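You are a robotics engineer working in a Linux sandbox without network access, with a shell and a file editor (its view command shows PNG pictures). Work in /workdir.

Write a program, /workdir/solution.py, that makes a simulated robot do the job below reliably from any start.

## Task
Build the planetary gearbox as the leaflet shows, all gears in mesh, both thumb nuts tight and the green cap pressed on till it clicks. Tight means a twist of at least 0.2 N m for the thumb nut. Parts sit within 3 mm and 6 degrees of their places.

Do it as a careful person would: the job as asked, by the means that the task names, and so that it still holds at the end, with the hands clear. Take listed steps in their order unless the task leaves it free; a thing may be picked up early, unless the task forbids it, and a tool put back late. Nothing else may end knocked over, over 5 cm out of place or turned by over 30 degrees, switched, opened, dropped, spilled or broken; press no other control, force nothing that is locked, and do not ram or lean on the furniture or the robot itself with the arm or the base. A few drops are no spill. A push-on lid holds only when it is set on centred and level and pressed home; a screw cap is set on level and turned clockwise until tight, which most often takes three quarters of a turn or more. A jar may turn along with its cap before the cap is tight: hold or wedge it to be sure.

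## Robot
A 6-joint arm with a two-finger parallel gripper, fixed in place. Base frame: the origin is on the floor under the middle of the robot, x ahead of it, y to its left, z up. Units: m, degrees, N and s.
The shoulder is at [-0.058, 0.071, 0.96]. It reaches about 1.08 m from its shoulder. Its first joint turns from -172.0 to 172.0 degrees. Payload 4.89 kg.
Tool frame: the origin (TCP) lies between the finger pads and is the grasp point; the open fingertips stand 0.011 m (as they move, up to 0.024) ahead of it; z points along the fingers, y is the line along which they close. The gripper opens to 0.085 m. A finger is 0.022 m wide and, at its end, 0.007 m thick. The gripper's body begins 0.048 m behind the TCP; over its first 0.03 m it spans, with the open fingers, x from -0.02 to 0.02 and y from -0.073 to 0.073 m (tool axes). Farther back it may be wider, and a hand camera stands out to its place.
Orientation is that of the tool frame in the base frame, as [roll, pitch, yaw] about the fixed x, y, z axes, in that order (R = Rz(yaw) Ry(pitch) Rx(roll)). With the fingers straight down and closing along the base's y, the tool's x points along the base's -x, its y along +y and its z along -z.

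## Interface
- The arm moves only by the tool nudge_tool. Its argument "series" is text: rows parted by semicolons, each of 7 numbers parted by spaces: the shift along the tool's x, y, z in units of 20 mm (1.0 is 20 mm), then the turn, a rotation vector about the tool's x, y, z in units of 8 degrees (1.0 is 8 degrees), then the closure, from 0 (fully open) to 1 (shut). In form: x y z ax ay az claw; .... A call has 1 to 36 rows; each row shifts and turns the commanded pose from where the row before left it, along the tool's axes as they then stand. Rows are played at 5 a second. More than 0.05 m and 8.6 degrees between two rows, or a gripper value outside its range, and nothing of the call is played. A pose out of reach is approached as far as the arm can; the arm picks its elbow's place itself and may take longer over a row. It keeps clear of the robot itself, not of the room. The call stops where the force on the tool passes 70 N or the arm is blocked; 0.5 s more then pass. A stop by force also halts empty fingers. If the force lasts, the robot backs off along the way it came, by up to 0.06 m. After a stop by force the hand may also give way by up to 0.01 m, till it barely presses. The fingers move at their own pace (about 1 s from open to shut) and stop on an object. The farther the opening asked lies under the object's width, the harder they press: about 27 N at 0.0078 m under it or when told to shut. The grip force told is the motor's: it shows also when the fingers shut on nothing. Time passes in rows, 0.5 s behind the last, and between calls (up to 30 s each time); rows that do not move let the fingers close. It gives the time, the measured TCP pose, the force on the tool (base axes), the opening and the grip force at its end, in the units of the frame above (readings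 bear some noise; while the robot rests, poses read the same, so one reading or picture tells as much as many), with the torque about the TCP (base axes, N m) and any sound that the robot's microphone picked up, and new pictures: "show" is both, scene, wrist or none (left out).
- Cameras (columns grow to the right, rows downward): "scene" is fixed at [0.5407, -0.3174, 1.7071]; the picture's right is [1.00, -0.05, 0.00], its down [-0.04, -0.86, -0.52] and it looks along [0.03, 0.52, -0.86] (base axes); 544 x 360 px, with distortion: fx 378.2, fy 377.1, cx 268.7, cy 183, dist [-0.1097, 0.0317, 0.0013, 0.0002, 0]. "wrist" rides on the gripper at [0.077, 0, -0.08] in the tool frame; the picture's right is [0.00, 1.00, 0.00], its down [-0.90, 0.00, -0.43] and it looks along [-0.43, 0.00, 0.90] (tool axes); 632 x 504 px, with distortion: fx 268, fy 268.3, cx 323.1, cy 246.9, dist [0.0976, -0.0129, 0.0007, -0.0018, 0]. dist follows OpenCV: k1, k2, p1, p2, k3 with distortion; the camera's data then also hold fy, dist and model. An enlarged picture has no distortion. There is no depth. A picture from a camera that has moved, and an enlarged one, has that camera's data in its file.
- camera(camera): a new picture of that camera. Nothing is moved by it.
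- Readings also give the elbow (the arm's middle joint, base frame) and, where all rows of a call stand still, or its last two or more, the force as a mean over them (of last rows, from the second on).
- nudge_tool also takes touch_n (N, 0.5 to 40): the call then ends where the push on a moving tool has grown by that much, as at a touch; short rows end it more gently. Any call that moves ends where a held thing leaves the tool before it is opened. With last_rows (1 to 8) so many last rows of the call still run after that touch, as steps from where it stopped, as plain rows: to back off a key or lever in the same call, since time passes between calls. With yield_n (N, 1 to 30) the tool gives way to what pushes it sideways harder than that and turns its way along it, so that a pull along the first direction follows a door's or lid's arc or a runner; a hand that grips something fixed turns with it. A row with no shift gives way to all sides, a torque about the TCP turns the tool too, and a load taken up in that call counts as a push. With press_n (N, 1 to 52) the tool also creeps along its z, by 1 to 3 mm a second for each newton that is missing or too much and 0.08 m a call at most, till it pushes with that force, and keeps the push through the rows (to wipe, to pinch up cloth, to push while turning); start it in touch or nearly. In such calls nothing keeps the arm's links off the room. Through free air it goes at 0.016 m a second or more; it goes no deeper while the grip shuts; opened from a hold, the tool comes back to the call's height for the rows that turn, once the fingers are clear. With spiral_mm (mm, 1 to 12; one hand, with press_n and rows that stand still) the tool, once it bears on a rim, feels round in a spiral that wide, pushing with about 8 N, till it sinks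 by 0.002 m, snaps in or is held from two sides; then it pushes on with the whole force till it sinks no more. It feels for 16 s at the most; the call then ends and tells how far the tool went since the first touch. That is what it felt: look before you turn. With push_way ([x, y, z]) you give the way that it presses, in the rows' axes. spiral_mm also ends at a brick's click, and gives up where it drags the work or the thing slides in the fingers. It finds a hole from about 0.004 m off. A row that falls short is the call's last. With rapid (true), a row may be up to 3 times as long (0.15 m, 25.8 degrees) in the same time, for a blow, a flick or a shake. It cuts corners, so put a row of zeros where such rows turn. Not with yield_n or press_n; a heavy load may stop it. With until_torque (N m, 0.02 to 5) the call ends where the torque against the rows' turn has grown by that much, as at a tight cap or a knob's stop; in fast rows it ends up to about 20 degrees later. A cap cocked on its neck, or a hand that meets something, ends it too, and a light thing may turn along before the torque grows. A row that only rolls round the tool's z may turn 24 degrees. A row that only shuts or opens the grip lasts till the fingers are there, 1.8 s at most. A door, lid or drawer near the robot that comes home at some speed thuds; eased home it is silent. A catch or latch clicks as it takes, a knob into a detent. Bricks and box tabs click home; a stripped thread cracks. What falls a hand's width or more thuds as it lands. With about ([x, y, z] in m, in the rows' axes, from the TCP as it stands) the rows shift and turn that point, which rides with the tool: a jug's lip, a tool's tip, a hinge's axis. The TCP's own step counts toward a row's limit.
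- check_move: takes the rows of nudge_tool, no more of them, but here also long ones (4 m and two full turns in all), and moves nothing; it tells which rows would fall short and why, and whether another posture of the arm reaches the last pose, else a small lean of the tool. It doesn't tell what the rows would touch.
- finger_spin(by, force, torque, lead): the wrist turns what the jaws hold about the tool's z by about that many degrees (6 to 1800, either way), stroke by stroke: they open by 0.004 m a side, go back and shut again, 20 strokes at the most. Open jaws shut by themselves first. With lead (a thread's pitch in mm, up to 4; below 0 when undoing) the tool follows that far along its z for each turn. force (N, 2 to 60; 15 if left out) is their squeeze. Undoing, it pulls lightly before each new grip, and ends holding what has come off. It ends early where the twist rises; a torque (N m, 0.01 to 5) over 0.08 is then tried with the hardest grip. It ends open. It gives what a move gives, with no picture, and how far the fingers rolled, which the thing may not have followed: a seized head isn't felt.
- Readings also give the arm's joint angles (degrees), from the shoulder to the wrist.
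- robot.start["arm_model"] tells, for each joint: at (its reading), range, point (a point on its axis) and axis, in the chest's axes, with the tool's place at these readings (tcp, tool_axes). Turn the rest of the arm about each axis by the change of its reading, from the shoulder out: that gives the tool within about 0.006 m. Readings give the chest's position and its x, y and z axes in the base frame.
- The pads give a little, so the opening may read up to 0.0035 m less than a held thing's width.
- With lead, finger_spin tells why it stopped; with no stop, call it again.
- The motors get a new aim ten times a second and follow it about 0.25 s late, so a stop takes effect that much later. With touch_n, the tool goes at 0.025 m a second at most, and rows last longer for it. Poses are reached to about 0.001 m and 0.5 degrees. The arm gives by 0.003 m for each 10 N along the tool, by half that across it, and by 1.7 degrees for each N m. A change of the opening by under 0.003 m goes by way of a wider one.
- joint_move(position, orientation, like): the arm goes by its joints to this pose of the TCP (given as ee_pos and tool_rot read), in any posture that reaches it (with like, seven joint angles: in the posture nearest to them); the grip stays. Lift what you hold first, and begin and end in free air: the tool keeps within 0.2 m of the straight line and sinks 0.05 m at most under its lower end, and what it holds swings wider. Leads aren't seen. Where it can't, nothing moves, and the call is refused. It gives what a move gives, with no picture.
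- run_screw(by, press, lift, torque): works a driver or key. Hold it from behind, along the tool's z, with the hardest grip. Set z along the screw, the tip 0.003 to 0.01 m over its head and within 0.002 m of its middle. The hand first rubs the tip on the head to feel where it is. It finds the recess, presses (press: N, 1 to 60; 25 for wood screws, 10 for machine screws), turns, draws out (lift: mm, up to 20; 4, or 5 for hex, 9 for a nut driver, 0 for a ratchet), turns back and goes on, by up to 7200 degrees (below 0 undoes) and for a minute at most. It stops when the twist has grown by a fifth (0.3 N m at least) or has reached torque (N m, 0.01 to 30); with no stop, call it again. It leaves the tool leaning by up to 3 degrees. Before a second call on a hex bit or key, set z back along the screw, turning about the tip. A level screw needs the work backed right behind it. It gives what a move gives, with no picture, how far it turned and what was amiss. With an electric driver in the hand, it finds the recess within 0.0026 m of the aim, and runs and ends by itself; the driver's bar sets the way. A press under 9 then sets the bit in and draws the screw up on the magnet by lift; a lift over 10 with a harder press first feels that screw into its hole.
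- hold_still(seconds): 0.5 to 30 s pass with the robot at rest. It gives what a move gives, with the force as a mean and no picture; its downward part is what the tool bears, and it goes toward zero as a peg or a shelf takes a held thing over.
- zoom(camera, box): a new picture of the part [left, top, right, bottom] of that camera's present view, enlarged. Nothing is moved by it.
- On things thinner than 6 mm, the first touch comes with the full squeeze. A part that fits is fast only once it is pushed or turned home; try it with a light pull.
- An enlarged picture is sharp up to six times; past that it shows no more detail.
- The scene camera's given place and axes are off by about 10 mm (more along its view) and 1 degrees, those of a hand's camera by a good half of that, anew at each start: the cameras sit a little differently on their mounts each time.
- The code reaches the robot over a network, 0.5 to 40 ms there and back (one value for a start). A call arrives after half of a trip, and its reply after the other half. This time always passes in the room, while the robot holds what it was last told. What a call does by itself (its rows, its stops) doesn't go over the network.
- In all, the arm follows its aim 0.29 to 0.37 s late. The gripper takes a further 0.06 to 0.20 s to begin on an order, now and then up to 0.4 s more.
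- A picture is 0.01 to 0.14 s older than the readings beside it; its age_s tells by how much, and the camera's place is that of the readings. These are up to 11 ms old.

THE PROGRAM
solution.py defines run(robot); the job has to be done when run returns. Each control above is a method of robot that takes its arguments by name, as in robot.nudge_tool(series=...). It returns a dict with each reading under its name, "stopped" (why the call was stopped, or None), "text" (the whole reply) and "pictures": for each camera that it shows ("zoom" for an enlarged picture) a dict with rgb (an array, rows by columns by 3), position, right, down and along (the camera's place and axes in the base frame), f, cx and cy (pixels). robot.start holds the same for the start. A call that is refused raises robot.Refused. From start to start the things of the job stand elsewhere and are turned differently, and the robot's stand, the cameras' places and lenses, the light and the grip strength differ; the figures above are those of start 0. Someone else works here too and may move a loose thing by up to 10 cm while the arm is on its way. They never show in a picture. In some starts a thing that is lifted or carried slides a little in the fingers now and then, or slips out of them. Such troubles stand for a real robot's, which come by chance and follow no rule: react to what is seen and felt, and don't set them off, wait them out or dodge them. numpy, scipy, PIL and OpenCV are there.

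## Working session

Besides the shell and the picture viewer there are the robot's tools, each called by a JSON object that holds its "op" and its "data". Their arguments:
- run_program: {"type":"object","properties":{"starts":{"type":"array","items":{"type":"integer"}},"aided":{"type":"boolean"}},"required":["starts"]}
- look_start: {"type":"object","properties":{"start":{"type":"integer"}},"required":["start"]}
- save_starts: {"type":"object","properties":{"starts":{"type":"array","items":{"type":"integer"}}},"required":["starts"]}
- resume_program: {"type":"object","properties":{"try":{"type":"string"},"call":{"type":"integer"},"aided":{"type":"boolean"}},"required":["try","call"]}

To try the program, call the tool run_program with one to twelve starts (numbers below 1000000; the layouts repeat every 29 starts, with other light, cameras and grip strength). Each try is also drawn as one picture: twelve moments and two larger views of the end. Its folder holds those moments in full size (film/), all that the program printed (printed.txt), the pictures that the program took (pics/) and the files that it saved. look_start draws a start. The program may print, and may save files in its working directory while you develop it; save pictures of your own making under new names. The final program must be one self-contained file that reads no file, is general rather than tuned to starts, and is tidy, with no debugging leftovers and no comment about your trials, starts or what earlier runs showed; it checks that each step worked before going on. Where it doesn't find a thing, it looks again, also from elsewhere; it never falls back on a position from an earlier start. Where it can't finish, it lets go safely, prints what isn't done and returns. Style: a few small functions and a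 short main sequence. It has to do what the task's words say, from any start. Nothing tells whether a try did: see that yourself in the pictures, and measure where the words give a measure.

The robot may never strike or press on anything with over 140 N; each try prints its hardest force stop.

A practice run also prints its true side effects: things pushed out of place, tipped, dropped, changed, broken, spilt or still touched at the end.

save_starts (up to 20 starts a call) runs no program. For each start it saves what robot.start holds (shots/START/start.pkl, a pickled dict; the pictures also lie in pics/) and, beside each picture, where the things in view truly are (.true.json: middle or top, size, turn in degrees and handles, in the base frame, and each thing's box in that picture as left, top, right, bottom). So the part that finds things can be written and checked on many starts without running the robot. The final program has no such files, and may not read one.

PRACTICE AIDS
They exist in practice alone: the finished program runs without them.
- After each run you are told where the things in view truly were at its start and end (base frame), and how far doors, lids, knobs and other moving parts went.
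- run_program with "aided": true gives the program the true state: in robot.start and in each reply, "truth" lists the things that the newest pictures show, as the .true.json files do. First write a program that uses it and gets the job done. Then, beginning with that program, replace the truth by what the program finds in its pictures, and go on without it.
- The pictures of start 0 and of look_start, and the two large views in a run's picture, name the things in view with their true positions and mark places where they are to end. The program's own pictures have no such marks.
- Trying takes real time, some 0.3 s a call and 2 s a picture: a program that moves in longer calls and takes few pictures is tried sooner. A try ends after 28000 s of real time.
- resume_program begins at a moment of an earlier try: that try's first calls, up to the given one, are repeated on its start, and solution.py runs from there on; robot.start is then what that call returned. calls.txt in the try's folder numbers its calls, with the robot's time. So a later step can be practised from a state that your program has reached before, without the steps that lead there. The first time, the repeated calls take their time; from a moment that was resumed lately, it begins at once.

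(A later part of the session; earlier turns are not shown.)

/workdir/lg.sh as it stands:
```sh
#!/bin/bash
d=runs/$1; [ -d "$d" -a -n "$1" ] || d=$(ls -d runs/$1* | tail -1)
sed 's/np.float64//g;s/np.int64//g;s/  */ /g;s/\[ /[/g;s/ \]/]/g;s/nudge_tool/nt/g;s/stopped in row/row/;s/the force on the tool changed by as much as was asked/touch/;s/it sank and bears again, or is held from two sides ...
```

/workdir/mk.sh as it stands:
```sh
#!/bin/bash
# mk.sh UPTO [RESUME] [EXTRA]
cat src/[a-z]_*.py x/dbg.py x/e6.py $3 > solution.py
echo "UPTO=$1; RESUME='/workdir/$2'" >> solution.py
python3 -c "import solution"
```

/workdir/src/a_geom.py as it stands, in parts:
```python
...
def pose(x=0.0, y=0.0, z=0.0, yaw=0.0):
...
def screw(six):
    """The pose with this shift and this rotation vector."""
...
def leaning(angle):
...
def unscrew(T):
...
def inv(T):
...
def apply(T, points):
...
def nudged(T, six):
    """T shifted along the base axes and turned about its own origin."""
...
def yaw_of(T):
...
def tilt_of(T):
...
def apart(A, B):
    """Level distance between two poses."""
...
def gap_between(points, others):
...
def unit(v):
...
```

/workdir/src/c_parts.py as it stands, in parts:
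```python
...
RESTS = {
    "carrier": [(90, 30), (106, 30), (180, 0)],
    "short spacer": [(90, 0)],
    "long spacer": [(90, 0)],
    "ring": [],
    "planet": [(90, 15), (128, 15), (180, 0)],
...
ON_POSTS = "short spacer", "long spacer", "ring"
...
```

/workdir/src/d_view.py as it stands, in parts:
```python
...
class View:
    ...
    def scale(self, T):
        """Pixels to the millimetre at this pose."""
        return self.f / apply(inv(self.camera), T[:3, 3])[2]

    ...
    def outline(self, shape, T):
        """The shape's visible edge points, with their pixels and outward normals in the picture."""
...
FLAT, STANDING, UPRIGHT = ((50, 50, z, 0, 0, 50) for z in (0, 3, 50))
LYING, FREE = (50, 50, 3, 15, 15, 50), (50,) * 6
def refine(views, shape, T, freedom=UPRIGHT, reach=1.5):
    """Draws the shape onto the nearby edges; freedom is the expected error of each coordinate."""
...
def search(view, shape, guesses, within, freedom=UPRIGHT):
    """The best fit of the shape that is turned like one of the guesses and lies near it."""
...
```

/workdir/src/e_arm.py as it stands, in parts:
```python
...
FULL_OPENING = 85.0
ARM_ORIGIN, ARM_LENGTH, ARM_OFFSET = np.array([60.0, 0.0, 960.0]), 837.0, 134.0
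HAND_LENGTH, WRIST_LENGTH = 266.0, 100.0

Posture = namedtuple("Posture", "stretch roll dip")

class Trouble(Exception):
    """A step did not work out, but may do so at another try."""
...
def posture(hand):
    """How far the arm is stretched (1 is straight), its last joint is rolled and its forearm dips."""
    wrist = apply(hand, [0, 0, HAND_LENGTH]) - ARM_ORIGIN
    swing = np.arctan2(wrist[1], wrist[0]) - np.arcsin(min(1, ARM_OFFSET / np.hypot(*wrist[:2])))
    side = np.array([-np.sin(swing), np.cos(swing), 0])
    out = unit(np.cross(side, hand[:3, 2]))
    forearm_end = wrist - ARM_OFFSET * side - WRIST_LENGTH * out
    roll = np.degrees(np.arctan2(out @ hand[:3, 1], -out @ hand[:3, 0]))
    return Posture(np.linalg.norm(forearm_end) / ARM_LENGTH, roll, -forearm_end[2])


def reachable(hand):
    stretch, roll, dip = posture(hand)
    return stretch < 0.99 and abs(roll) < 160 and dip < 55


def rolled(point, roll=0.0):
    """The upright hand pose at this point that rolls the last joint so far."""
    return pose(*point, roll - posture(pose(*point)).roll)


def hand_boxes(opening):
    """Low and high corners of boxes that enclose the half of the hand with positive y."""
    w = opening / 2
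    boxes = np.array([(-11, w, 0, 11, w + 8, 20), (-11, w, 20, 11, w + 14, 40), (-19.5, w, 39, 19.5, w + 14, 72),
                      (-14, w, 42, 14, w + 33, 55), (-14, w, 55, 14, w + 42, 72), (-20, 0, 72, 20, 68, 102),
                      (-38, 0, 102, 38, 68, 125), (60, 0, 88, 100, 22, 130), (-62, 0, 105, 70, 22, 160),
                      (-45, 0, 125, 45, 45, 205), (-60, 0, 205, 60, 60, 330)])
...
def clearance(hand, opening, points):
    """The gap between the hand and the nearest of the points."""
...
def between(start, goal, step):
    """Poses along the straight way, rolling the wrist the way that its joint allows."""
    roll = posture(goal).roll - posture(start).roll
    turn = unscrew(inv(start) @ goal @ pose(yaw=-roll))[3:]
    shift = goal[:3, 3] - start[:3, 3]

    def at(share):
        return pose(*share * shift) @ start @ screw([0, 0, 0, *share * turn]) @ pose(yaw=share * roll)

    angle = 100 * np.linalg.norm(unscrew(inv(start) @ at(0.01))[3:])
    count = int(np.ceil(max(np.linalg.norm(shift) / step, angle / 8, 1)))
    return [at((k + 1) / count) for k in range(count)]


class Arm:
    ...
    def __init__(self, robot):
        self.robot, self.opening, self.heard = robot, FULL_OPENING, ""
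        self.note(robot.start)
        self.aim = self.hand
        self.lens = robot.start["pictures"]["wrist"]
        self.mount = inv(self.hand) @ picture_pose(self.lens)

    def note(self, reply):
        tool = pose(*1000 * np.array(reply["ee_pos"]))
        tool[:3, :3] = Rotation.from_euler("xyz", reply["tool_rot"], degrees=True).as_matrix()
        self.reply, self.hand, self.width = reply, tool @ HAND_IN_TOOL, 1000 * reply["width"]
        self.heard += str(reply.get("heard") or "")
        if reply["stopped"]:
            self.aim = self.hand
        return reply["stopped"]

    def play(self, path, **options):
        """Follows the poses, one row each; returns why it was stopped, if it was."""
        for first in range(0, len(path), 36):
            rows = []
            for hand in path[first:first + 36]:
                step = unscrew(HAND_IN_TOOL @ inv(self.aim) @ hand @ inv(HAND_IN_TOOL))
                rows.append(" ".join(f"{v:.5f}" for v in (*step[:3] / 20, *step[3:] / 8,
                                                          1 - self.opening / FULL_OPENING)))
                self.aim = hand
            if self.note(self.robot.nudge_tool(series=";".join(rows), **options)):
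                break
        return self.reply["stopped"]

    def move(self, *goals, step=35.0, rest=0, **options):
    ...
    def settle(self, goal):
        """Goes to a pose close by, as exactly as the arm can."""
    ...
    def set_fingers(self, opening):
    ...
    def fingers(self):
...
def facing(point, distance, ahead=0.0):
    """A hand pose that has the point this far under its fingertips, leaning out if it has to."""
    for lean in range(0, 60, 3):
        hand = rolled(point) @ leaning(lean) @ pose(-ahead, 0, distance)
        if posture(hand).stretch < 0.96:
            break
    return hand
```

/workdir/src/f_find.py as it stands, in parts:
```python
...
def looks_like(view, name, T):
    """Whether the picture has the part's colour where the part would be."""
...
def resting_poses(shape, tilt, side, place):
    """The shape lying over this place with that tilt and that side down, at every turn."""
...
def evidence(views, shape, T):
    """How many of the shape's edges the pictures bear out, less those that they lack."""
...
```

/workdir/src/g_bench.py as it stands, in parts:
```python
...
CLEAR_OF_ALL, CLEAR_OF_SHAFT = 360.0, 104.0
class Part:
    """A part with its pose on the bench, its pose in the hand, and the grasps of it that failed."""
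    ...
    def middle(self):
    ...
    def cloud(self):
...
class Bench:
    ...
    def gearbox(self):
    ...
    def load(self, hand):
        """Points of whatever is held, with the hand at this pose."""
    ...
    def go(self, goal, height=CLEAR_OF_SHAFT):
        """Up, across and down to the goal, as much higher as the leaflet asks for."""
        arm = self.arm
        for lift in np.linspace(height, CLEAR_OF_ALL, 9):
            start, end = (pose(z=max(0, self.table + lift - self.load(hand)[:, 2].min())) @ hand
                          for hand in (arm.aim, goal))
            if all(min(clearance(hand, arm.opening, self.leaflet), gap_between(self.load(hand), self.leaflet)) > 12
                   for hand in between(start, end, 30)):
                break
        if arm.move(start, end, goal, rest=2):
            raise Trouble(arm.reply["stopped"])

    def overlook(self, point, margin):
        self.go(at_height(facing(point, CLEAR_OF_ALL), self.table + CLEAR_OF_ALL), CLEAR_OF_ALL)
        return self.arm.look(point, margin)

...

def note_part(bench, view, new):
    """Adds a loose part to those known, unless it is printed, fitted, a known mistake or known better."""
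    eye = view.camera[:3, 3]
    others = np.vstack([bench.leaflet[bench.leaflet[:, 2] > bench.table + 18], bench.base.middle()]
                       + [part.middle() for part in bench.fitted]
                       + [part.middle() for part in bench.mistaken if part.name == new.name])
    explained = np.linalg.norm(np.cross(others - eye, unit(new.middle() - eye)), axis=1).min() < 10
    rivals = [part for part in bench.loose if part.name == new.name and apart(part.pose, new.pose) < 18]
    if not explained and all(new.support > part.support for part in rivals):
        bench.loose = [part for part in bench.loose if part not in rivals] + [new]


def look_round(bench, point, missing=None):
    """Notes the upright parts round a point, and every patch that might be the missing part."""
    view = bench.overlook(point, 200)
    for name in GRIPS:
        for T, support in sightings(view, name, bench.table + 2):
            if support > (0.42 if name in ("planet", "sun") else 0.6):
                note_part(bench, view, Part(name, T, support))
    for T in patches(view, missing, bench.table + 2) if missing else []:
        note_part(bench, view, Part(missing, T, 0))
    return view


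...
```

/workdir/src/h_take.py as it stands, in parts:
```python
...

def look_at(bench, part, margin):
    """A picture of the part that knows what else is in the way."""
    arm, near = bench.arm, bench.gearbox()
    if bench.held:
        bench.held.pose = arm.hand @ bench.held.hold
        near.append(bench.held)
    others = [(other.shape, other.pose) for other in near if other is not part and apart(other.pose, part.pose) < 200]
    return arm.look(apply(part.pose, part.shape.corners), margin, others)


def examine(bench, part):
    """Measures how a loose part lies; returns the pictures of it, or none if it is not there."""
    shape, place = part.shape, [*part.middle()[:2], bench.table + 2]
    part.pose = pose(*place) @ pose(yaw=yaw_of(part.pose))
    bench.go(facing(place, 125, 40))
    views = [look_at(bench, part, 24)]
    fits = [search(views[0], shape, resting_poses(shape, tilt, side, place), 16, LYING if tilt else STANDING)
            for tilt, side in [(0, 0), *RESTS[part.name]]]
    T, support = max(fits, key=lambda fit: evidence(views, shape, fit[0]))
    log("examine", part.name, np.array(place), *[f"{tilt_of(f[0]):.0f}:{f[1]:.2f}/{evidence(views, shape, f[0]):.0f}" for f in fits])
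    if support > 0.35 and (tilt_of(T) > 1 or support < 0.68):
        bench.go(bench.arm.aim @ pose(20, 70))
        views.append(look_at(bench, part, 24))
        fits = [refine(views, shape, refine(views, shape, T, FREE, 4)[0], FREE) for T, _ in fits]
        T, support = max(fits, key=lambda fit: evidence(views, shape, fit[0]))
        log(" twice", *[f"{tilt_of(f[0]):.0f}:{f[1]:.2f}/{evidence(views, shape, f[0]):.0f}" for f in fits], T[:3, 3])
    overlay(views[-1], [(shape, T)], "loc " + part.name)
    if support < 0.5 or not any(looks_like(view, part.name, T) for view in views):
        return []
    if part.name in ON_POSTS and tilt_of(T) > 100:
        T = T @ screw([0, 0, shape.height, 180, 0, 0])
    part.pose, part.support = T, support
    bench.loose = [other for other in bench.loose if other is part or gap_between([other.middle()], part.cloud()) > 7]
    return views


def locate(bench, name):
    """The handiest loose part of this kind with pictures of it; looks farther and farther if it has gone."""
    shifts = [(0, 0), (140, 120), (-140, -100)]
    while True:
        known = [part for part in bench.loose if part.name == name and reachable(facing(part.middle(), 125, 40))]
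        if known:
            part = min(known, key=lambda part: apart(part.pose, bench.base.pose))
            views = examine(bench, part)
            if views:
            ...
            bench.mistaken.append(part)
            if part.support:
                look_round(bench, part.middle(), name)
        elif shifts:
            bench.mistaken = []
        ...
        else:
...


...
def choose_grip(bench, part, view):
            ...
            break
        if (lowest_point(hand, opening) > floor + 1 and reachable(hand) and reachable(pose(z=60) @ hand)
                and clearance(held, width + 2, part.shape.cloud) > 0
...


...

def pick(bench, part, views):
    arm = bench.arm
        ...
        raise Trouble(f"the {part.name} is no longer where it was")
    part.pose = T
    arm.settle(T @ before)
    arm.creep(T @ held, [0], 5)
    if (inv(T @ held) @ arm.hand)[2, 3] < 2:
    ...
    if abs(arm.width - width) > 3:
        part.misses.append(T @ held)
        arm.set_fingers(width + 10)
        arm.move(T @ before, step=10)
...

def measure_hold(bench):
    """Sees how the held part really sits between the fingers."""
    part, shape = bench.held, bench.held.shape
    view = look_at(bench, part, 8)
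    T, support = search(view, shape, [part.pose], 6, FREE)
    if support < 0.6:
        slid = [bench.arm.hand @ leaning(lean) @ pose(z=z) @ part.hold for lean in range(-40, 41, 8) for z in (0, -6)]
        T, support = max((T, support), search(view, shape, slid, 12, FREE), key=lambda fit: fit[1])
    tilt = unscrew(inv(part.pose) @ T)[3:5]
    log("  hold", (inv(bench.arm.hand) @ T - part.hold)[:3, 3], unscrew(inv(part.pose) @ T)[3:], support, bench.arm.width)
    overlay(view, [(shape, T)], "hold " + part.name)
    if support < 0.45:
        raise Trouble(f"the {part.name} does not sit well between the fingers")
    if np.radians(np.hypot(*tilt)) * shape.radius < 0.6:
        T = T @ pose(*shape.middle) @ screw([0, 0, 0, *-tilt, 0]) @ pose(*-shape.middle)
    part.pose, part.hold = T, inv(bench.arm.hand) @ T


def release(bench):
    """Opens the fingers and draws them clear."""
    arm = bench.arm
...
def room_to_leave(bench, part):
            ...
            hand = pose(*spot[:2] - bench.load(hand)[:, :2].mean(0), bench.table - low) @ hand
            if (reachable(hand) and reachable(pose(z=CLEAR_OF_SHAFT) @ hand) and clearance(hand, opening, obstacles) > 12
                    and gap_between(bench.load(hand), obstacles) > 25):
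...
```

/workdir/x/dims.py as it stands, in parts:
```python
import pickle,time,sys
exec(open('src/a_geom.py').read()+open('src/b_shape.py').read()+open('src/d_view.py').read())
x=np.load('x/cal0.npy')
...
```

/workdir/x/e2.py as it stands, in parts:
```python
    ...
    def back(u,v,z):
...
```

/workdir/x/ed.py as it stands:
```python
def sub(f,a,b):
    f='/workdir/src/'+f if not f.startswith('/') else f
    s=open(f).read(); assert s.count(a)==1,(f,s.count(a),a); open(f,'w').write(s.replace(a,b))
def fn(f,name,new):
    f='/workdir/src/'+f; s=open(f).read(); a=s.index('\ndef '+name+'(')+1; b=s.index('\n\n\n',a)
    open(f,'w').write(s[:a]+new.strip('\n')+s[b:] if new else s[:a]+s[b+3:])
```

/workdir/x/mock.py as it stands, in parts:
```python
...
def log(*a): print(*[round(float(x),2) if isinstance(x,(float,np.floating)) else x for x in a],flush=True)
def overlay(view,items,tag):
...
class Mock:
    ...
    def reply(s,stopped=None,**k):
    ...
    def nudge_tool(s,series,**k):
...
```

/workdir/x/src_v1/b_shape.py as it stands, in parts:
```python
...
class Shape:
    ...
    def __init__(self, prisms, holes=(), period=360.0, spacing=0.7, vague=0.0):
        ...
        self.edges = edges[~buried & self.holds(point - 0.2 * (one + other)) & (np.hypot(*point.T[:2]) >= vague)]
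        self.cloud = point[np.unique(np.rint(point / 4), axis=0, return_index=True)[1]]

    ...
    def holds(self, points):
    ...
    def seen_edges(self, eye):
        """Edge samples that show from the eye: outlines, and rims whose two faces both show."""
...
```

View /workdir/v/f.png

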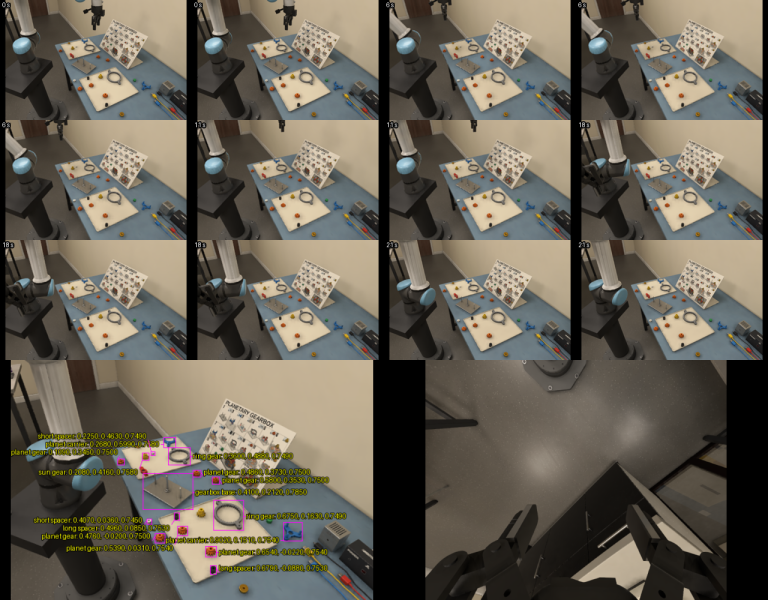

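```bash
cd /workdir && cp -r src x/src_v2 && cat > /tmp/e.py <<'E'
exec(open('/workdir/x/ed.py').read())
# ---- arm
sub('e_arm.py','837.0, 134.0\nHAND_LENGTH, WRIST_LENGTH = 266.0, 100.0','817.0, 134.0\nHAND_LENGTH, WRIST_LENGTH = 266.0, 100.0\nMOST_STRETCH, MOST_RECLINE = 0.99, 16.0')
sub('e_arm.py','"stretch roll dip")','"stretch roll dip recline")')
sub('e_arm.py','its last joint is rolled and its forearm dips."""','its hand rolls, its wrist dips and its elbow leans back."""')
sub('e_arm.py','''    return Posture(np.linalg.norm(forearm_end) / ARM_LENGTH, roll, -forearm_end[2])''',
'''    stretch = np.linalg.norm(forearm_end) / ARM_LENGTH
    recline = np.degrees(np.arccos(min(stretch, 1)) - np.arccos(unit(forearm_end)[2]))
    return Posture(stretch, roll, -forearm_end[2], recline)''')
fn('e_arm.py','reachable','''
def reachable(hand):
    stretch, roll, dip, _ = posture(hand)
    return 0.19 < stretch < MOST_STRETCH and abs(roll) < 160 and dip < 55


def within_reach(hand):
    """The pose, shifted towards the robot or away from it as far as the arm needs."""
    outwards = unit((hand[:3, 3] - ARM_ORIGIN) * [1, 1, 0])
    for _ in range(200):
        stretch, _, _, recline = posture(hand)
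        if stretch < MOST_STRETCH and recline < MOST_RECLINE:
            break
        hand = pose(*outwards * (3 if stretch < MOST_STRETCH else -3)) @ hand
    return hand
''')
sub('e_arm.py','''        if reply["stopped"]:
            self.aim = self.hand
        return reply["stopped"]
''','''        stopped = reply["stopped"] or next((reply[key] for key in reply if key.startswith("out of reach")), None)
        if stopped or np.linalg.norm(self.aim[:3, 3] - self.hand[:3, 3]) > 15:
            self.aim = self.hand
        return stopped
''')
sub('e_arm.py','''            if self.note(self.robot.nudge_tool(series=";".join(rows), **options)):
                break
        return self.reply["stopped"]
''','''            stopped = self.note(self.robot.nudge_tool(series=";".join(rows), **options))
            if stopped:
                return stopped
        return None
''')
sub('e_arm.py','stretch < 0.96:','stretch < 0.98:')
sub('g_bench.py','''            start, end = (pose(z=max(0, self.table + lift - self.load(hand)[:, 2].min())) @ hand
                          for hand in (arm.aim, goal))
            if all(min(clearance(hand, arm.opening, self.leaflet), gap_between(self.load(hand), self.leaflet)) > 12
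                   for hand in between(start, end, 30)):
                break
        if arm.move(start, end, goal, rest=2):
            raise Trouble(arm.reply["stopped"])
''','''            start, end = (pose(z=max(0, self.table + lift - self.load(hand)[:, 2].min())) @ hand
                          for hand in (arm.aim, goal))
            up, across, down = ([within_reach(hand) for hand in between(*ends, 35)]
                                for ends in ((arm.aim, start), (start, end), (end, goal)))
            if all(min(clearance(hand, arm.opening, self.leaflet), gap_between(self.load(hand), self.leaflet)) > 12
                   for hand in across):
                break
        stopped = arm.move(*up, *across, *down, step=45, rest=2)
        if stopped:
            raise Trouble(stopped)
''')
sub('e_arm.py','angle / 8, 1)))','angle / 8 - 0.03, 1)))')
# ---- view
sub('d_view.py','''        return self.f / apply(inv(self.camera), T[:3, 3])[2]''','''        return self.f / max(apply(inv(self.camera), T[:3, 3])[2], 30)''')
E
python3 /tmp/e.py && cat > /tmp/r.py <<'E'
exec(open('/workdir/x/vw.py').read())
for z,r in((1100,400),(870,326),(745,273),(785,290),(845,320)):
    print(z,r,np.round(posture(rolled([60+r,0,z])),2), within_reach(rolled([60+200,0,z]))[:3,3])
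E
python3 /tmp/r.py
```

```text
1100 400 [   0.6    -0.   -406.     18.73] [ 479.    0. 1100.]
870 326 [   0.32   -0.   -176.     22.88] [422.   0. 870.]
745 273 [  0.18   0.   -51.     9.94] [311.   0. 745.]
785 290 [  0.22   0.   -91.    17.22] [356.   0. 785.]
845 320 [   0.3    -0.   -151.     21.07] [404.   0. 845.]
```

```bash
cd /workdir && cat > /tmp/e.py <<'E'
exec(open('/workdir/x/ed.py').read())
sub('e_arm.py','''ARM_ORIGIN, ARM_LENGTH, ARM_OFFSET = np.array([60.0, 0.0, 960.0]), 817.0, 134.0
HAND_LENGTH, WRIST_LENGTH = 266.0, 100.0
MOST_STRETCH, MOST_RECLINE = 0.99, 16.0''','''ARM_ORIGIN, ARM_OFFSET = np.array([60.0, 0.0, 960.0]), 134.0
UPPER_ARM, FOREARM, WRIST_LENGTH, HAND_LENGTH = 425.0, 392.0, 100.0, 266.0
MOST_STRETCH, MOST_RECLINE = 0.99, 14.0''')
sub('e_arm.py','''    stretch = np.linalg.norm(forearm_end) / ARM_LENGTH
    recline = np.degrees(np.arccos(min(stretch, 1)) - np.arccos(unit(forearm_end)[2]))
    return Posture(stretch, roll, -forearm_end[2], recline)''','''    span = np.linalg.norm(forearm_end)
    bend = np.arccos(min(1, (UPPER_ARM ** 2 + span ** 2 - FOREARM ** 2) / (2 * UPPER_ARM * span)))
    recline = np.degrees(bend - np.arccos(forearm_end[2] / span))
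    return Posture(span / (UPPER_ARM + FOREARM), roll, -forearm_end[2], recline)''')
sub('e_arm.py','''        self.robot, self.opening, self.heard = robot, FULL_OPENING, ""
        self.note(robot.start)
        self.aim = self.hand
''','''        self.robot, self.aim, self.opening, self.heard = robot, np.eye(4), FULL_OPENING, ""
        self.note(robot.start)
''')
E
python3 /tmp/e.py; python3 /tmp/r.py; ./lg.sh 018_start14 | cut -c1-200 | sed -n 12,75p
```

```text
1100 400 [   0.6    -0.   -406.     15.71] [ 473.    0. 1100.]
870 326 [   0.32   -0.   -176.     16.22] [398.   0. 870.]
745 273 [  0.18   0.   -51.    -2.57] [263.   0. 745.]
785 290 [  0.22   0.   -91.     7.22] [320.   0. 785.]
845 320 [   0.3    -0.   -151.     13.77] [380.   0. 845.]
[106.1 c45] === step 0 ('carrier', 0, 16) real 220.37 cpu 41.25
[110.3 c47] examine carrier [429.23 -345.48 742.14] 0:0.66/129 92:0.19/-130 107:0.16/-188 172:0.78/130
[113.5 c49] twice 1:0.67/297 92:0.14/-344 108:0.14/-406 179:0.76/295 [428.68 -345.15 743.9]
[113.5 c49] grips 13 [23. 26. 22. 31. 34. 33. 37. 35. 28. 38. 40. 37. 37.]
[120.4 c51] second look [0.08 0.25 0.37 0.38 -0.28 -0.01] 0.61 grip [24.25 -14. 1.5 0. 0. 150.] tilt 0.36 z 4.13
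[126.1 c54] gripped 18.0 42.1 [-0.2, 0.1, -0.4] err [-0.06 -0.49 -0.56 -0.1 0.1 -0.02]
[130.0 c56] hold [-0.3 -0.11 -0.13] [0.12 -0.37 -0.07] 0.65 18.0
[130.0 c57] base there 0.69
[135.1 c59] entry err [0.43 -0.21 0.49 -0.1 0.2 -0.3] [-0.4, 0.0, 0.3] roll 36.43
[137.5 c60] lowered [-0.09 -0.17 1.79 -0.1 0. -0.3] [-1.5, 0.6, 3.3] 18.0
[143.2 c61] pressed [0.16 -0.44 1.39 -0. -0.4 -0.2] [-0.2, 1.0, 3.9] [0.0, 0.17, -0.04] 18.0
[148.3 c65] base [0.08 -0.03 0. 0. 0. -0.04] 0.79
[148.3 c66] seen carrier [0.38 0.5 -0.68 -0.01 0.22 0.] 0.76
[149.5 c67] === step 1 ('short spacer', 0, 12) real 312.43 cpu 44.31
[152.2 c69] examine short spacer [563.31 -193.43 742.14] 0:0.91/72 90:0.37/-12
[152.2 c69] grips 28 [19. 16. 21. 14. 19. 12. 15. 10. 11. 10. 10. 12. 12. 11.]
[156.4 c71] second look [-0.26 0.05 0.31 0. 0. -0.] 0.92 grip [0. 0. 2. 0. 0. 75.] tilt 0.0 z 1.18
[161.0 c74] gripped 17.9 42.0 [-0.1, -0.4, -0.5] err [-0.33 0.43 0.68 0.2 0. 0.2]
[164.6 c76] hold [-0.08 -0.2 -0.86] [-0.03 -0.27 -0.] 0.88 17.9
[164.6 c77] base there 0.58
[168.1 c79] entry err [-0.16 0.56 -0.18 -0.2 -0. -0.02] [-0.1, 0.7, 0.0] roll -117.07
[168.1 c80] ! nt row 3: sank None [-1.4, 0.5, 0.5]
[180.2 c80] pressed [0.14 -0.09 0.43 0.3 0.2 -0.12] [-1.4, 0.5, 0.5] [0.0, 0.03, 0.04] 17.9
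[184.6 c84] base [-0.49 0.02 0. 0. 0. 0.03] 0.63
[184.6 c85] seen short spacer [0.39 0.5 0.5 -0.32 0.51 -5.] 0.92
[185.7 c86] === step 2 ('short spacer', 180, 12) real 385.36 cpu 45.97
[190.5 c88] examine short spacer [772.61 -33.33 742.14] 0:0.80/54 91:0.38/-11
[190.5 c88] grips 26 [20. 17. 21. 12. 18. 10. 15. 10. 12. 13. 12. 14. 14. 14.]
[194.1 c90] second look [-0.33 0.33 0.74 0. 0. -0.] 0.84 grip [0. 0. 2. -0. -0. -150.] tilt 0.0 z 4.25
[198.5 c93] gripped 16.8 42.0 [0.9, -0.3, -0.2] err [-0.04 0.46 0.41 -0. 0.1 0.1]
[202.4 c95] hold [0.41 -0.05 0.11] [-0.35 0.02 -0.] 0.84 16.8
[202.4 c96] base there 0.46
[205.9 c98] entry err [-0.52 0.02 0.56 0. -0.2 -0.05] [0.1, 0.7, -0.2] roll 73.15
[205.9 c99] ! nt row 3: sank None [-0.2, 0.1, 0.4]
[216.4 c99] pressed [-0.25 -0.91 0.26 0.5 0.2 -0.05] [-0.2, 0.1, 0.4] [0.02, -0.02, -0.01] 16.8
[220.7 c103] base [0.34 0.67 0. 0. 0. -0.31] 0.7
[220.7 c104] seen short spacer [-0.22 0.06 0.23 0.33 -0.48 5.] 0.91
[221.8 c105] === step 3 ('ring', 0, 23) real 469.6 cpu 47.53
[225.0 c107] examine ring [901.68 -148.97 742.14] 0:0.79/139
[225.0 c107] grips 14 [22. 28. 29. 53. 34. 41. 59. 31. 39. 43. 30. 46. 59. 49.]
[229.7 c109] second look [-0.03 0.01 0.07 0. 0. -0.] 0.81 grip [70. 0. 1.5 0. 0. 180.] tilt 0.0 z 4.07
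[234.1 c112] gripped 20.0 41.6 [0.6, -1.1, -1.1] err [0.29 0.01 0.19 -0.1 -0.1 0.13]
[237.4 c114] hold [0.02 -0.14 0.09] [0.37 0.35 0.06] 0.89 20.0
[237.4 c115] base there 0.6
[240.7 c117] entry err [0.46 0.32 0.13 0.03 -0.15 -0.2] [0.2, 0.5, -0.2] roll 62.51
[240.7 c118] ! nt row 3: sank None [0.6, 0.1, 1.5]
[246.9 c118] pressed [0.15 0.42 -0.47 0.02 -0.65 -0.2] [0.6, 0.1, 1.5] [0.02, 0.0, 0.0] 20.0
[251.2 c122] base [-0.4 -0.38 0. 0. 0. 0.04] 0.72
[251.2 c123] seen ring [-0.06 0.32 0.12 -0.76 0.37 -0.31] 0.83
[251.2 c124] seen carrier [0.58 0.59 -1.02 0.16 -0.05 0.02] 0.75
[252.7 c125] === step 4 ('planet', 90, 24) real 539.22 cpu 49.34
[255.7 c127] examine planet [681.67 -173.94 742.14] 0:0.82/195 89:0.19/-120 128:0.17/-149 179:0.71/119
[255.7 c127] grips 1 [0.]
[260.0 c129] second look [0.13 0.12 -0.93 0. 0. 0.] 0.81 grip [0. 0. 12.7 0. 0. 150.] tilt 0.0 z -0.38
[264.8 c132] gripped 16.2 41.7 [-0.8, -0.4, 0.0] err [0.27 0.24 0.24 0.1 0.1 -0.12]
[267.4 c134] hold [0.07 -0.14 0.15] [0.12 -0.07 -0.53] 0.84 16.2
[267.4 c135] base there 0.67
[271.7 c137] entry err [-0.2 0.36 0.07 0.1 -0.1 0.15] [0.3, 0.1, -0.4] roll -7.83
[275.8 c138] lowered [-0.42 0.31 0.27 0.1 -0.1 0.15] [0.6, -0.5, -1.1] 16.2
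[280.2 c142] base [0.34 -0.09 0. 0. 0. -0.08] 0.7
[280.2 c143] seen planet [-0.08 -0.57 -0.8 0.02 -0.05 -2.53] 0.82
[280.2 c144] seen carrier [0.21 -0.29 -0.91 -0.68 -0.22 0.83] 0.68
[282.1 c145] === step 5 ('planet', 210, 24) real 604.36 cpu 53.0
[284.7 c147] examine planet [733.24 -60.55 742.14] 0:0.76/162 89:0.23/-93 129:0.20/-137 179:0.66/98
```

```bash
cd /workdir && cat > /tmp/e.py <<'E'
exec(open('/workdir/x/ed.py').read())
s=open('/workdir/src/h_take.py').read()
a=s.index('def look_at'); b=s.index('def examine'); look_at=s[a:b]
open('/workdir/src/h_take.py','w').write(s[:a]+s[b:])
sub('g_bench.py','def note_part(', look_at+'''def ways_to_lie(bench, view, part):
    """Fits of the part in each of the ways that it can rest on the table, or on the gearbox if that is near."""
    under = np.vstack([other.cloud() for other in bench.gearbox()])
    top = under[np.hypot(*(under - part.middle()).T[:2]) < 20, 2].max(initial=bench.table)
    return [search(view, part.shape, resting_poses(part.shape, tilt, side, [*part.middle()[:2], z]), 16,
                   LYING if tilt else STANDING)
            for z in np.arange(bench.table + 2, top + 3, 14) for tilt, side in [(0, 0), *RESTS[part.name]]]


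def likeliest(bench, views, part, fits):
    """The fit that the pictures bear out best and that is neither sunk into the table nor a fitted part."""
    def merit(fit):
        sunk = max(0, bench.table - 4 - apply(fit[0], part.shape.corners)[:, 2].min())
        taken = any(np.linalg.norm(other.middle() - apply(fit[0], part.shape.middle)) < 8
                    for other in bench.fitted if other.name == part.name)
        return evidence(views, part.shape, fit[0]) - 15 * sunk - 1000 * taken

    T, support = max(fits, key=merit)
    return T, support if merit((T, support)) > -300 and any(looks_like(view, part.name, T) for view in views) else 0.0


def note_part(''')
sub('g_bench.py','''        note_part(bench, view, Part(missing, T, 0))
''','''        part = Part(missing, T)
        close = look_at(bench, part, 24)
        part.pose, part.support = likeliest(bench, [close], part, ways_to_lie(bench, close, part))
        log("  patch", missing, part.pose[:3, 3], tilt_of(part.pose), part.support)
        if part.support > 0.38:
            note_part(bench, view, part)
''')
sub('g_bench.py','and every patch that might be the missing part','and the missing part however it lies')
fn('h_take.py','examine','''
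def examine(bench, part):
    """Measures how a loose part lies; returns the pictures of it, or none if it is not there."""
    shape, place = part.shape, [*part.middle()[:2], bench.table + 2]
    part.pose = pose(*place) @ pose(yaw=yaw_of(part.pose))
    bench.go(facing(place, 125, 40))
    views = [look_at(bench, part, 24)]
    fits = ways_to_lie(bench, views[0], part)
    T, support = likeliest(bench, views, part, fits)
    log("examine", part.name, np.array(place), *[f"{tilt_of(f[0]):.0f}:{f[1]:.2f}/{evidence(views, shape, f[0]):.0f}" for f in fits])
    if support > 0.35 and (tilt_of(T) > 1 or support < 0.68):
        bench.go(bench.arm.aim @ pose(20, 70))
        views.append(look_at(bench, part, 24))
        fits = [refine(views, shape, refine(views, shape, T, FREE, 4)[0], FREE) for T, _ in fits]
        T, support = likeliest(bench, views, part, fits)
        log(" twice", *[f"{tilt_of(f[0]):.0f}:{f[1]:.2f}/{evidence(views, shape, f[0]):.0f}" for f in fits], T[:3, 3])
    overlay(views[-1], [(shape, T)], "loc " + part.name)
    if support < 0.5:
        return []
    if part.name in ON_POSTS and tilt_of(T) > 100:
        T = T @ screw([0, 0, shape.height, 180, 0, 0])
    part.pose, part.support = T, support
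    bench.loose = [other for other in bench.loose if other is part or gap_between([other.middle()], part.cloud()) > 7]
    return views
''')
sub('h_take.py','''key=lambda part: apart(part.pose, bench.base.pose))''','''key=lambda part: apart(part.pose, bench.base.pose) + 1000 * (part.support < 0.5))''')
sub('h_take.py','''            if part.support:
                look_round(bench, part.middle(), name)
''','''            look_round(bench, part.middle(), name)
''')
sub('h_take.py','reachable(pose(z=60) @ hand)','reachable(pose(z=20) @ hand)')
sub('h_take.py','''    part.pose = T
    arm.settle(T @ before)
''','''    part.pose = T = untilted(T, np.eye(4), part.shape, 0.9)
    part.misses.append(T @ held)
    arm.settle(T @ before)
''')
sub('h_take.py','''        part.misses.append(T @ held)
        arm.set_fingers(width + 10)''','''        arm.set_fingers(width + 10)''')
sub('h_take.py','def pick(','''def untilted(T, upright, shape, slack):
    """The pose without its tilt against the upright one, if that lifts the shape's rim by less than the slack."""
    axis = np.cross(T[:3, 2], upright[:3, 2])
    if T[:3, 2] @ upright[:3, 2] < 0 or np.linalg.norm(axis) * shape.radius > slack:
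        return T
    return nudged(T @ pose(*shape.middle), [0, 0, 0, *np.degrees(axis)]) @ pose(*-shape.middle)


def pick(''')
fn('h_take.py','measure_hold','''
def measure_hold(bench):
    """Sees how the held part really sits between the fingers."""
    part, shape = bench.held, bench.held.shape
    view = look_at(bench, part, 8)
    guesses = [part.pose @ pose(yaw=yaw) for yaw in range(-15, 16, 5)]
    T, support = search(view, shape, guesses, 6, FREE)
    if part.name == "nut":  # its bevelled rim tells little about its distance
        level = search(view, shape, guesses, 6, FLAT)[0]
        T = level if apart(level, part.pose) < 1.5 else T
    if support < 0.6:
        slid = [bench.arm.hand @ leaning(lean) @ pose(z=z) @ part.hold for lean in range(-40, 41, 8) for z in (0, -6)]
        T, support = max((T, support), search(view, shape, slid, 12, FREE), key=lambda fit: fit[1])
    log("  hold", (inv(bench.arm.hand) @ T - part.hold)[:3, 3], unscrew(inv(part.pose) @ T)[3:], support, bench.arm.width)
    overlay(view, [(shape, T)], "hold " + part.name)
    if support < 0.45:
        raise Trouble(f"the {part.name} does not sit well between the fingers")
    part.pose = untilted(T, part.pose, shape, 0.6)
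    part.hold = inv(bench.arm.hand) @ part.pose
''')
sub('h_take.py','reachable(hand) and reachable(pose(z=CLEAR_OF_SHAFT) @ hand) and clearance','reachable(hand) and reachable(pose(z=30) @ hand) and clearance')
E
python3 /tmp/e.py && (time python3 x/mock.py) 2>&1 | grep -v '^  *\(grips\|second\|gripped\|hold\|base\|entry\|lowered\|seen\|pressed\|stroke\)' | cut -c1-160 | tail -48
```

```text
=== ('planet', 330, 24) 125 52
examine sun [975.15 185.14 742.  ] 0:0.80/242 112:0.14/-185 113:0.15/-157 180:0.25/-121
=== ('sun', 0, 24) 144 55
examine carrier [346.69 612.6  742.  ] 0:0.74/174 93:0.15/-123 103:0.09/-233 179:0.76/132
=== ('carrier', 0, 45) 162 58
examine long spacer [598.45 247.96 742.  ] 0:0.87/64 90:0.31/-17
=== ('long spacer', 0, 34) 174 61
examine long spacer [543.83 522.16 742.  ] 0:0.37/-13 88:0.28/-29
 twice 5:0.22/-80 84:0.29/-55 [529.98 526.22 748.59]
  patch long spacer [579.75 408.12 756.14] 0.0 0.88
 known long spacer 0.90[881 -54 743]
examine long spacer [881.02 -54.15 742.  ] 0:0.87/64 89:0.32/-23
=== ('long spacer', 180, 34) 196 69
examine ring [492.22 571.8  742.  ] 0:0.81/146
  BASE AGAIN [624.92 361.98 740.     0.     0.   135.41] 0.44
=== ('ring', 0, 52) 217 72
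examine planet [384.76 367.92 742.  ] 0:0.76/164 87:0.19/-119 128:0.14/-172 180:0.69/108
=== ('planet', 90, 53) 233 76
examine planet [410.63 521.34 742.  ] 0:0.76/166 88:0.18/-126 127:0.13/-173 180:0.69/111
=== ('planet', 210, 53) 248 80
examine planet [760.7  -37.15 742.  ] 0:0.77/167 87:0.18/-125 130:0.18/-147 180:0.70/113
=== ('planet', 330, 53) 265 83
examine sun [213.34 429.36 742.  ] 0:0.78/187 112:0.13/-193 112:0.12/-188 177:0.36/-40
=== ('sun', 0, 53) 283 87
examine nut [683.37  37.48 742.  ] 0:0.86/81 39:0.36/-21 90:0.25/-47 177:0.56/30
 started [  0.   0.  -0.  -0.  -0. 168.] [0, 0, 0] [0, 0, 0]
 spin 100 the twist at the wrist rose to the torque asked for
=== ('nut', 0, 63) 344 89
  patch nut [617.39 355.16 761.33] 39.7 0.0
  patch nut [533.66 151.7  742.79] 0.0 0.87
  patch nut [532.08 152.83 743.24] 0.0 0.95
  patch nut [636.67 350.37 775.32] 39.47 0.84
  patch nut [638.49 324.15 754.36] 91.41 0.0
  patch nut [579.51 408.44 814.23] 33.57 0.52
 known nut 0.95[532 153 743]
examine nut [532.08 152.83 742.  ] 0:0.86/80 39:0.36/-21 91:0.29/-38 177:0.57/31
 started [ -0.   0.  -0.   0.  -0. 168.] [0, 0, 0] [0, 0, 0]
 spin 100 the twist at the wrist rose to the torque asked for
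=== ('nut', 180, 63) 425 150
examine crank [261.95 536.75 742.  ] 0:0.78/125 85:0.20/-97 98:0.19/-98 125:0.20/-105 128:0.25/-86 173:0.62/58
=== ('crank', 0, 74) 443 153
examine cap [463.05 335.59 742.  ] 0:0.96/50 87:0.29/-17 177:0.57/16
 cap 15 snap [-0. -0. -1.  0. -0.  0.] [0, 0, 0]
=== ('cap', 0, 83) 458 156

real	2m36.246s
user	2m35.501s
sys	0m1.032s
```

```bash
cd /workdir && cat > /tmp/e.py <<'E'
exec(open('/workdir/x/ed.py').read())
sub('b_shape.py','''        self.cloud = point''','''        self.core = self.edges[:, 0] - self.edges[:, 2] - self.edges[:, 3]
        self.cloud = point''')
fn('g_bench.py','likeliest','''
def likeliest(bench, views, part, fits):
    """The fit that the pictures bear out best, of those that are not sunk into the table or the gearbox."""
    def possible(T):
        core = apply(T, part.shape.core)
        sunk = sum(other.shape.holds(apply(inv(other.pose), core)).mean() for other in bench.gearbox())
        return sunk < 0.15 and core[:, 2].min() > bench.table - 9 and any(looks_like(view, part.name, T) for view in views)

    return max((fit for fit in fits if possible(fit[0])), key=lambda fit: evidence(views, part.shape, fit[0]),
               default=(part.pose, 0.0))
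''')
E
python3 /tmp/e.py && (time python3 x/mock.py) 2>&1 | grep  'patch\|TROUBLE\|Trying\|mock\|Error\|=== (.cap\|real' | cut -c1-160 | tail -28; ./mk.sh 20 none
```

```text
  patch long spacer [570.29 415.28 795.25] 0.0 0.45
  patch nut [618.64 364.87 838.39] 89.43 0.25
  patch nut [644.37 403.92 742.  ] 0.0 0.0
  patch nut [533.66 151.7  742.81] 0.0 0.87
  patch nut [532.08 152.83 743.23] 0.0 0.95
  patch nut [647.24 341.66 747.31] 38.89 0.85
  patch nut [589.15 403.58 742.  ] 0.0 0.0
=== ('cap', 0, 83) 459 161
real	2m42.056s
```

```bash
cd /workdir && cat > /tmp/e.py <<'E'
exec(open('/workdir/x/ed.py').read())
fn('g_bench.py','likeliest','''
def possible(bench, view, part, T):
    """Whether the picture could show the part at this pose: in its colour, in the open, and sunk into nothing."""
    core = apply(T, part.shape.core)
    sunk = sum(other.shape.holds(apply(inv(other.pose), core)).mean() for other in bench.gearbox())
    shown = len(view.outline(part.shape, T)[0]) / len(part.shape.seen_edges((inv(T) @ view.camera)[:3, 3]))
    return sunk < 0.15 and core[:, 2].min() > bench.table - 9 and shown > 0.5 and looks_like(view, part.name, T)


def likeliest(bench, views, part, fits):
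    return max((fit for fit in fits if possible(bench, views[0], part, fit[0])),
               key=lambda fit: evidence(views, part.shape, fit[0]), default=(part.pose, 0.0))
''')
E
python3 /tmp/e.py && (time python3 x/mock2.py planet nut) 2>&1 | cut -c1-160 | grep -v '^  *\(grips\|second\|gripped\|hold\|base\|entry\|lowered\|seen\|pressed\|stroke\)' | tail -28; ./mk.sh 20 none
```

```text
===== nut 90 15
examine nut [520. 250. 742.] 0:0.01/-89 43:0.01/-103 90:0.01/-93 179:0.01/-117
  patch nut [492.86 200.1  753.78] 89.43 0.82
 known nut 0.82[493 200 754]
examine nut [490.15 206.66 742.  ] 0:0.14/-61 45:0.20/-55 90:0.90/103 176:0.13/-86
 twice 12:0.14/-125 51:0.22/-108 90:0.87/214 162:0.17/-158 [492.91 200.04 752.38]
 set down [474.9  410.11 748.17 -24.39 -43.68 -54.78] short -1.0 tilt 0.0
   mock: rest nut 0 -> 0
examine nut [473.53 412.32 742.  ] 0:0.88/90 40:0.33/-26 90:0.30/-35 179:0.57/31
== RESULT nut 90 regrasps 1 true tilt 0 6
===== nut 180 0
examine nut [520. 250. 742.] 0:0.01/-85 41:0.01/-99 89:0.02/-80 179:0.02/-117
  patch nut [499.73 200.21 756.95] 179.72 0.85
 known nut 0.85[500 200 757]
examine nut [499.7  200.23 742.  ] 0:0.73/55 41:0.32/-28 91:0.26/-46 180:0.87/112
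 twice 0:0.71/116 38:0.30/-64 92:0.22/-122 180:0.85/233 [499.97 199.97 754.29]
 set down [472.61 413.84 748.17 -24.39 -43.68 -54.78] short -1.0 tilt 90.0
   mock: rest nut 90 -> 90
examine nut [473.58 412.26 742.  ] 0:0.18/-54 46:0.25/-44 90:0.93/76 176:0.16/-71
 twice 11:0.17/-109 32:0.19/-113 90:0.88/184 171:0.16/-167 [469.86 418.25 752.47]
 set down [474.9  410.11 748.17 -24.39 -43.68 -54.78] short -1.0 tilt 0.0
   mock: rest nut 0 -> 0
examine nut [473.53 412.32 742.  ] 0:0.88/88 39:0.35/-22 90:0.30/-35 177:0.56/28
== RESULT nut 180 regrasps 2 true tilt 0 7

real	0m49.228s
user	0m48.874s
sys	0m0.504s
```

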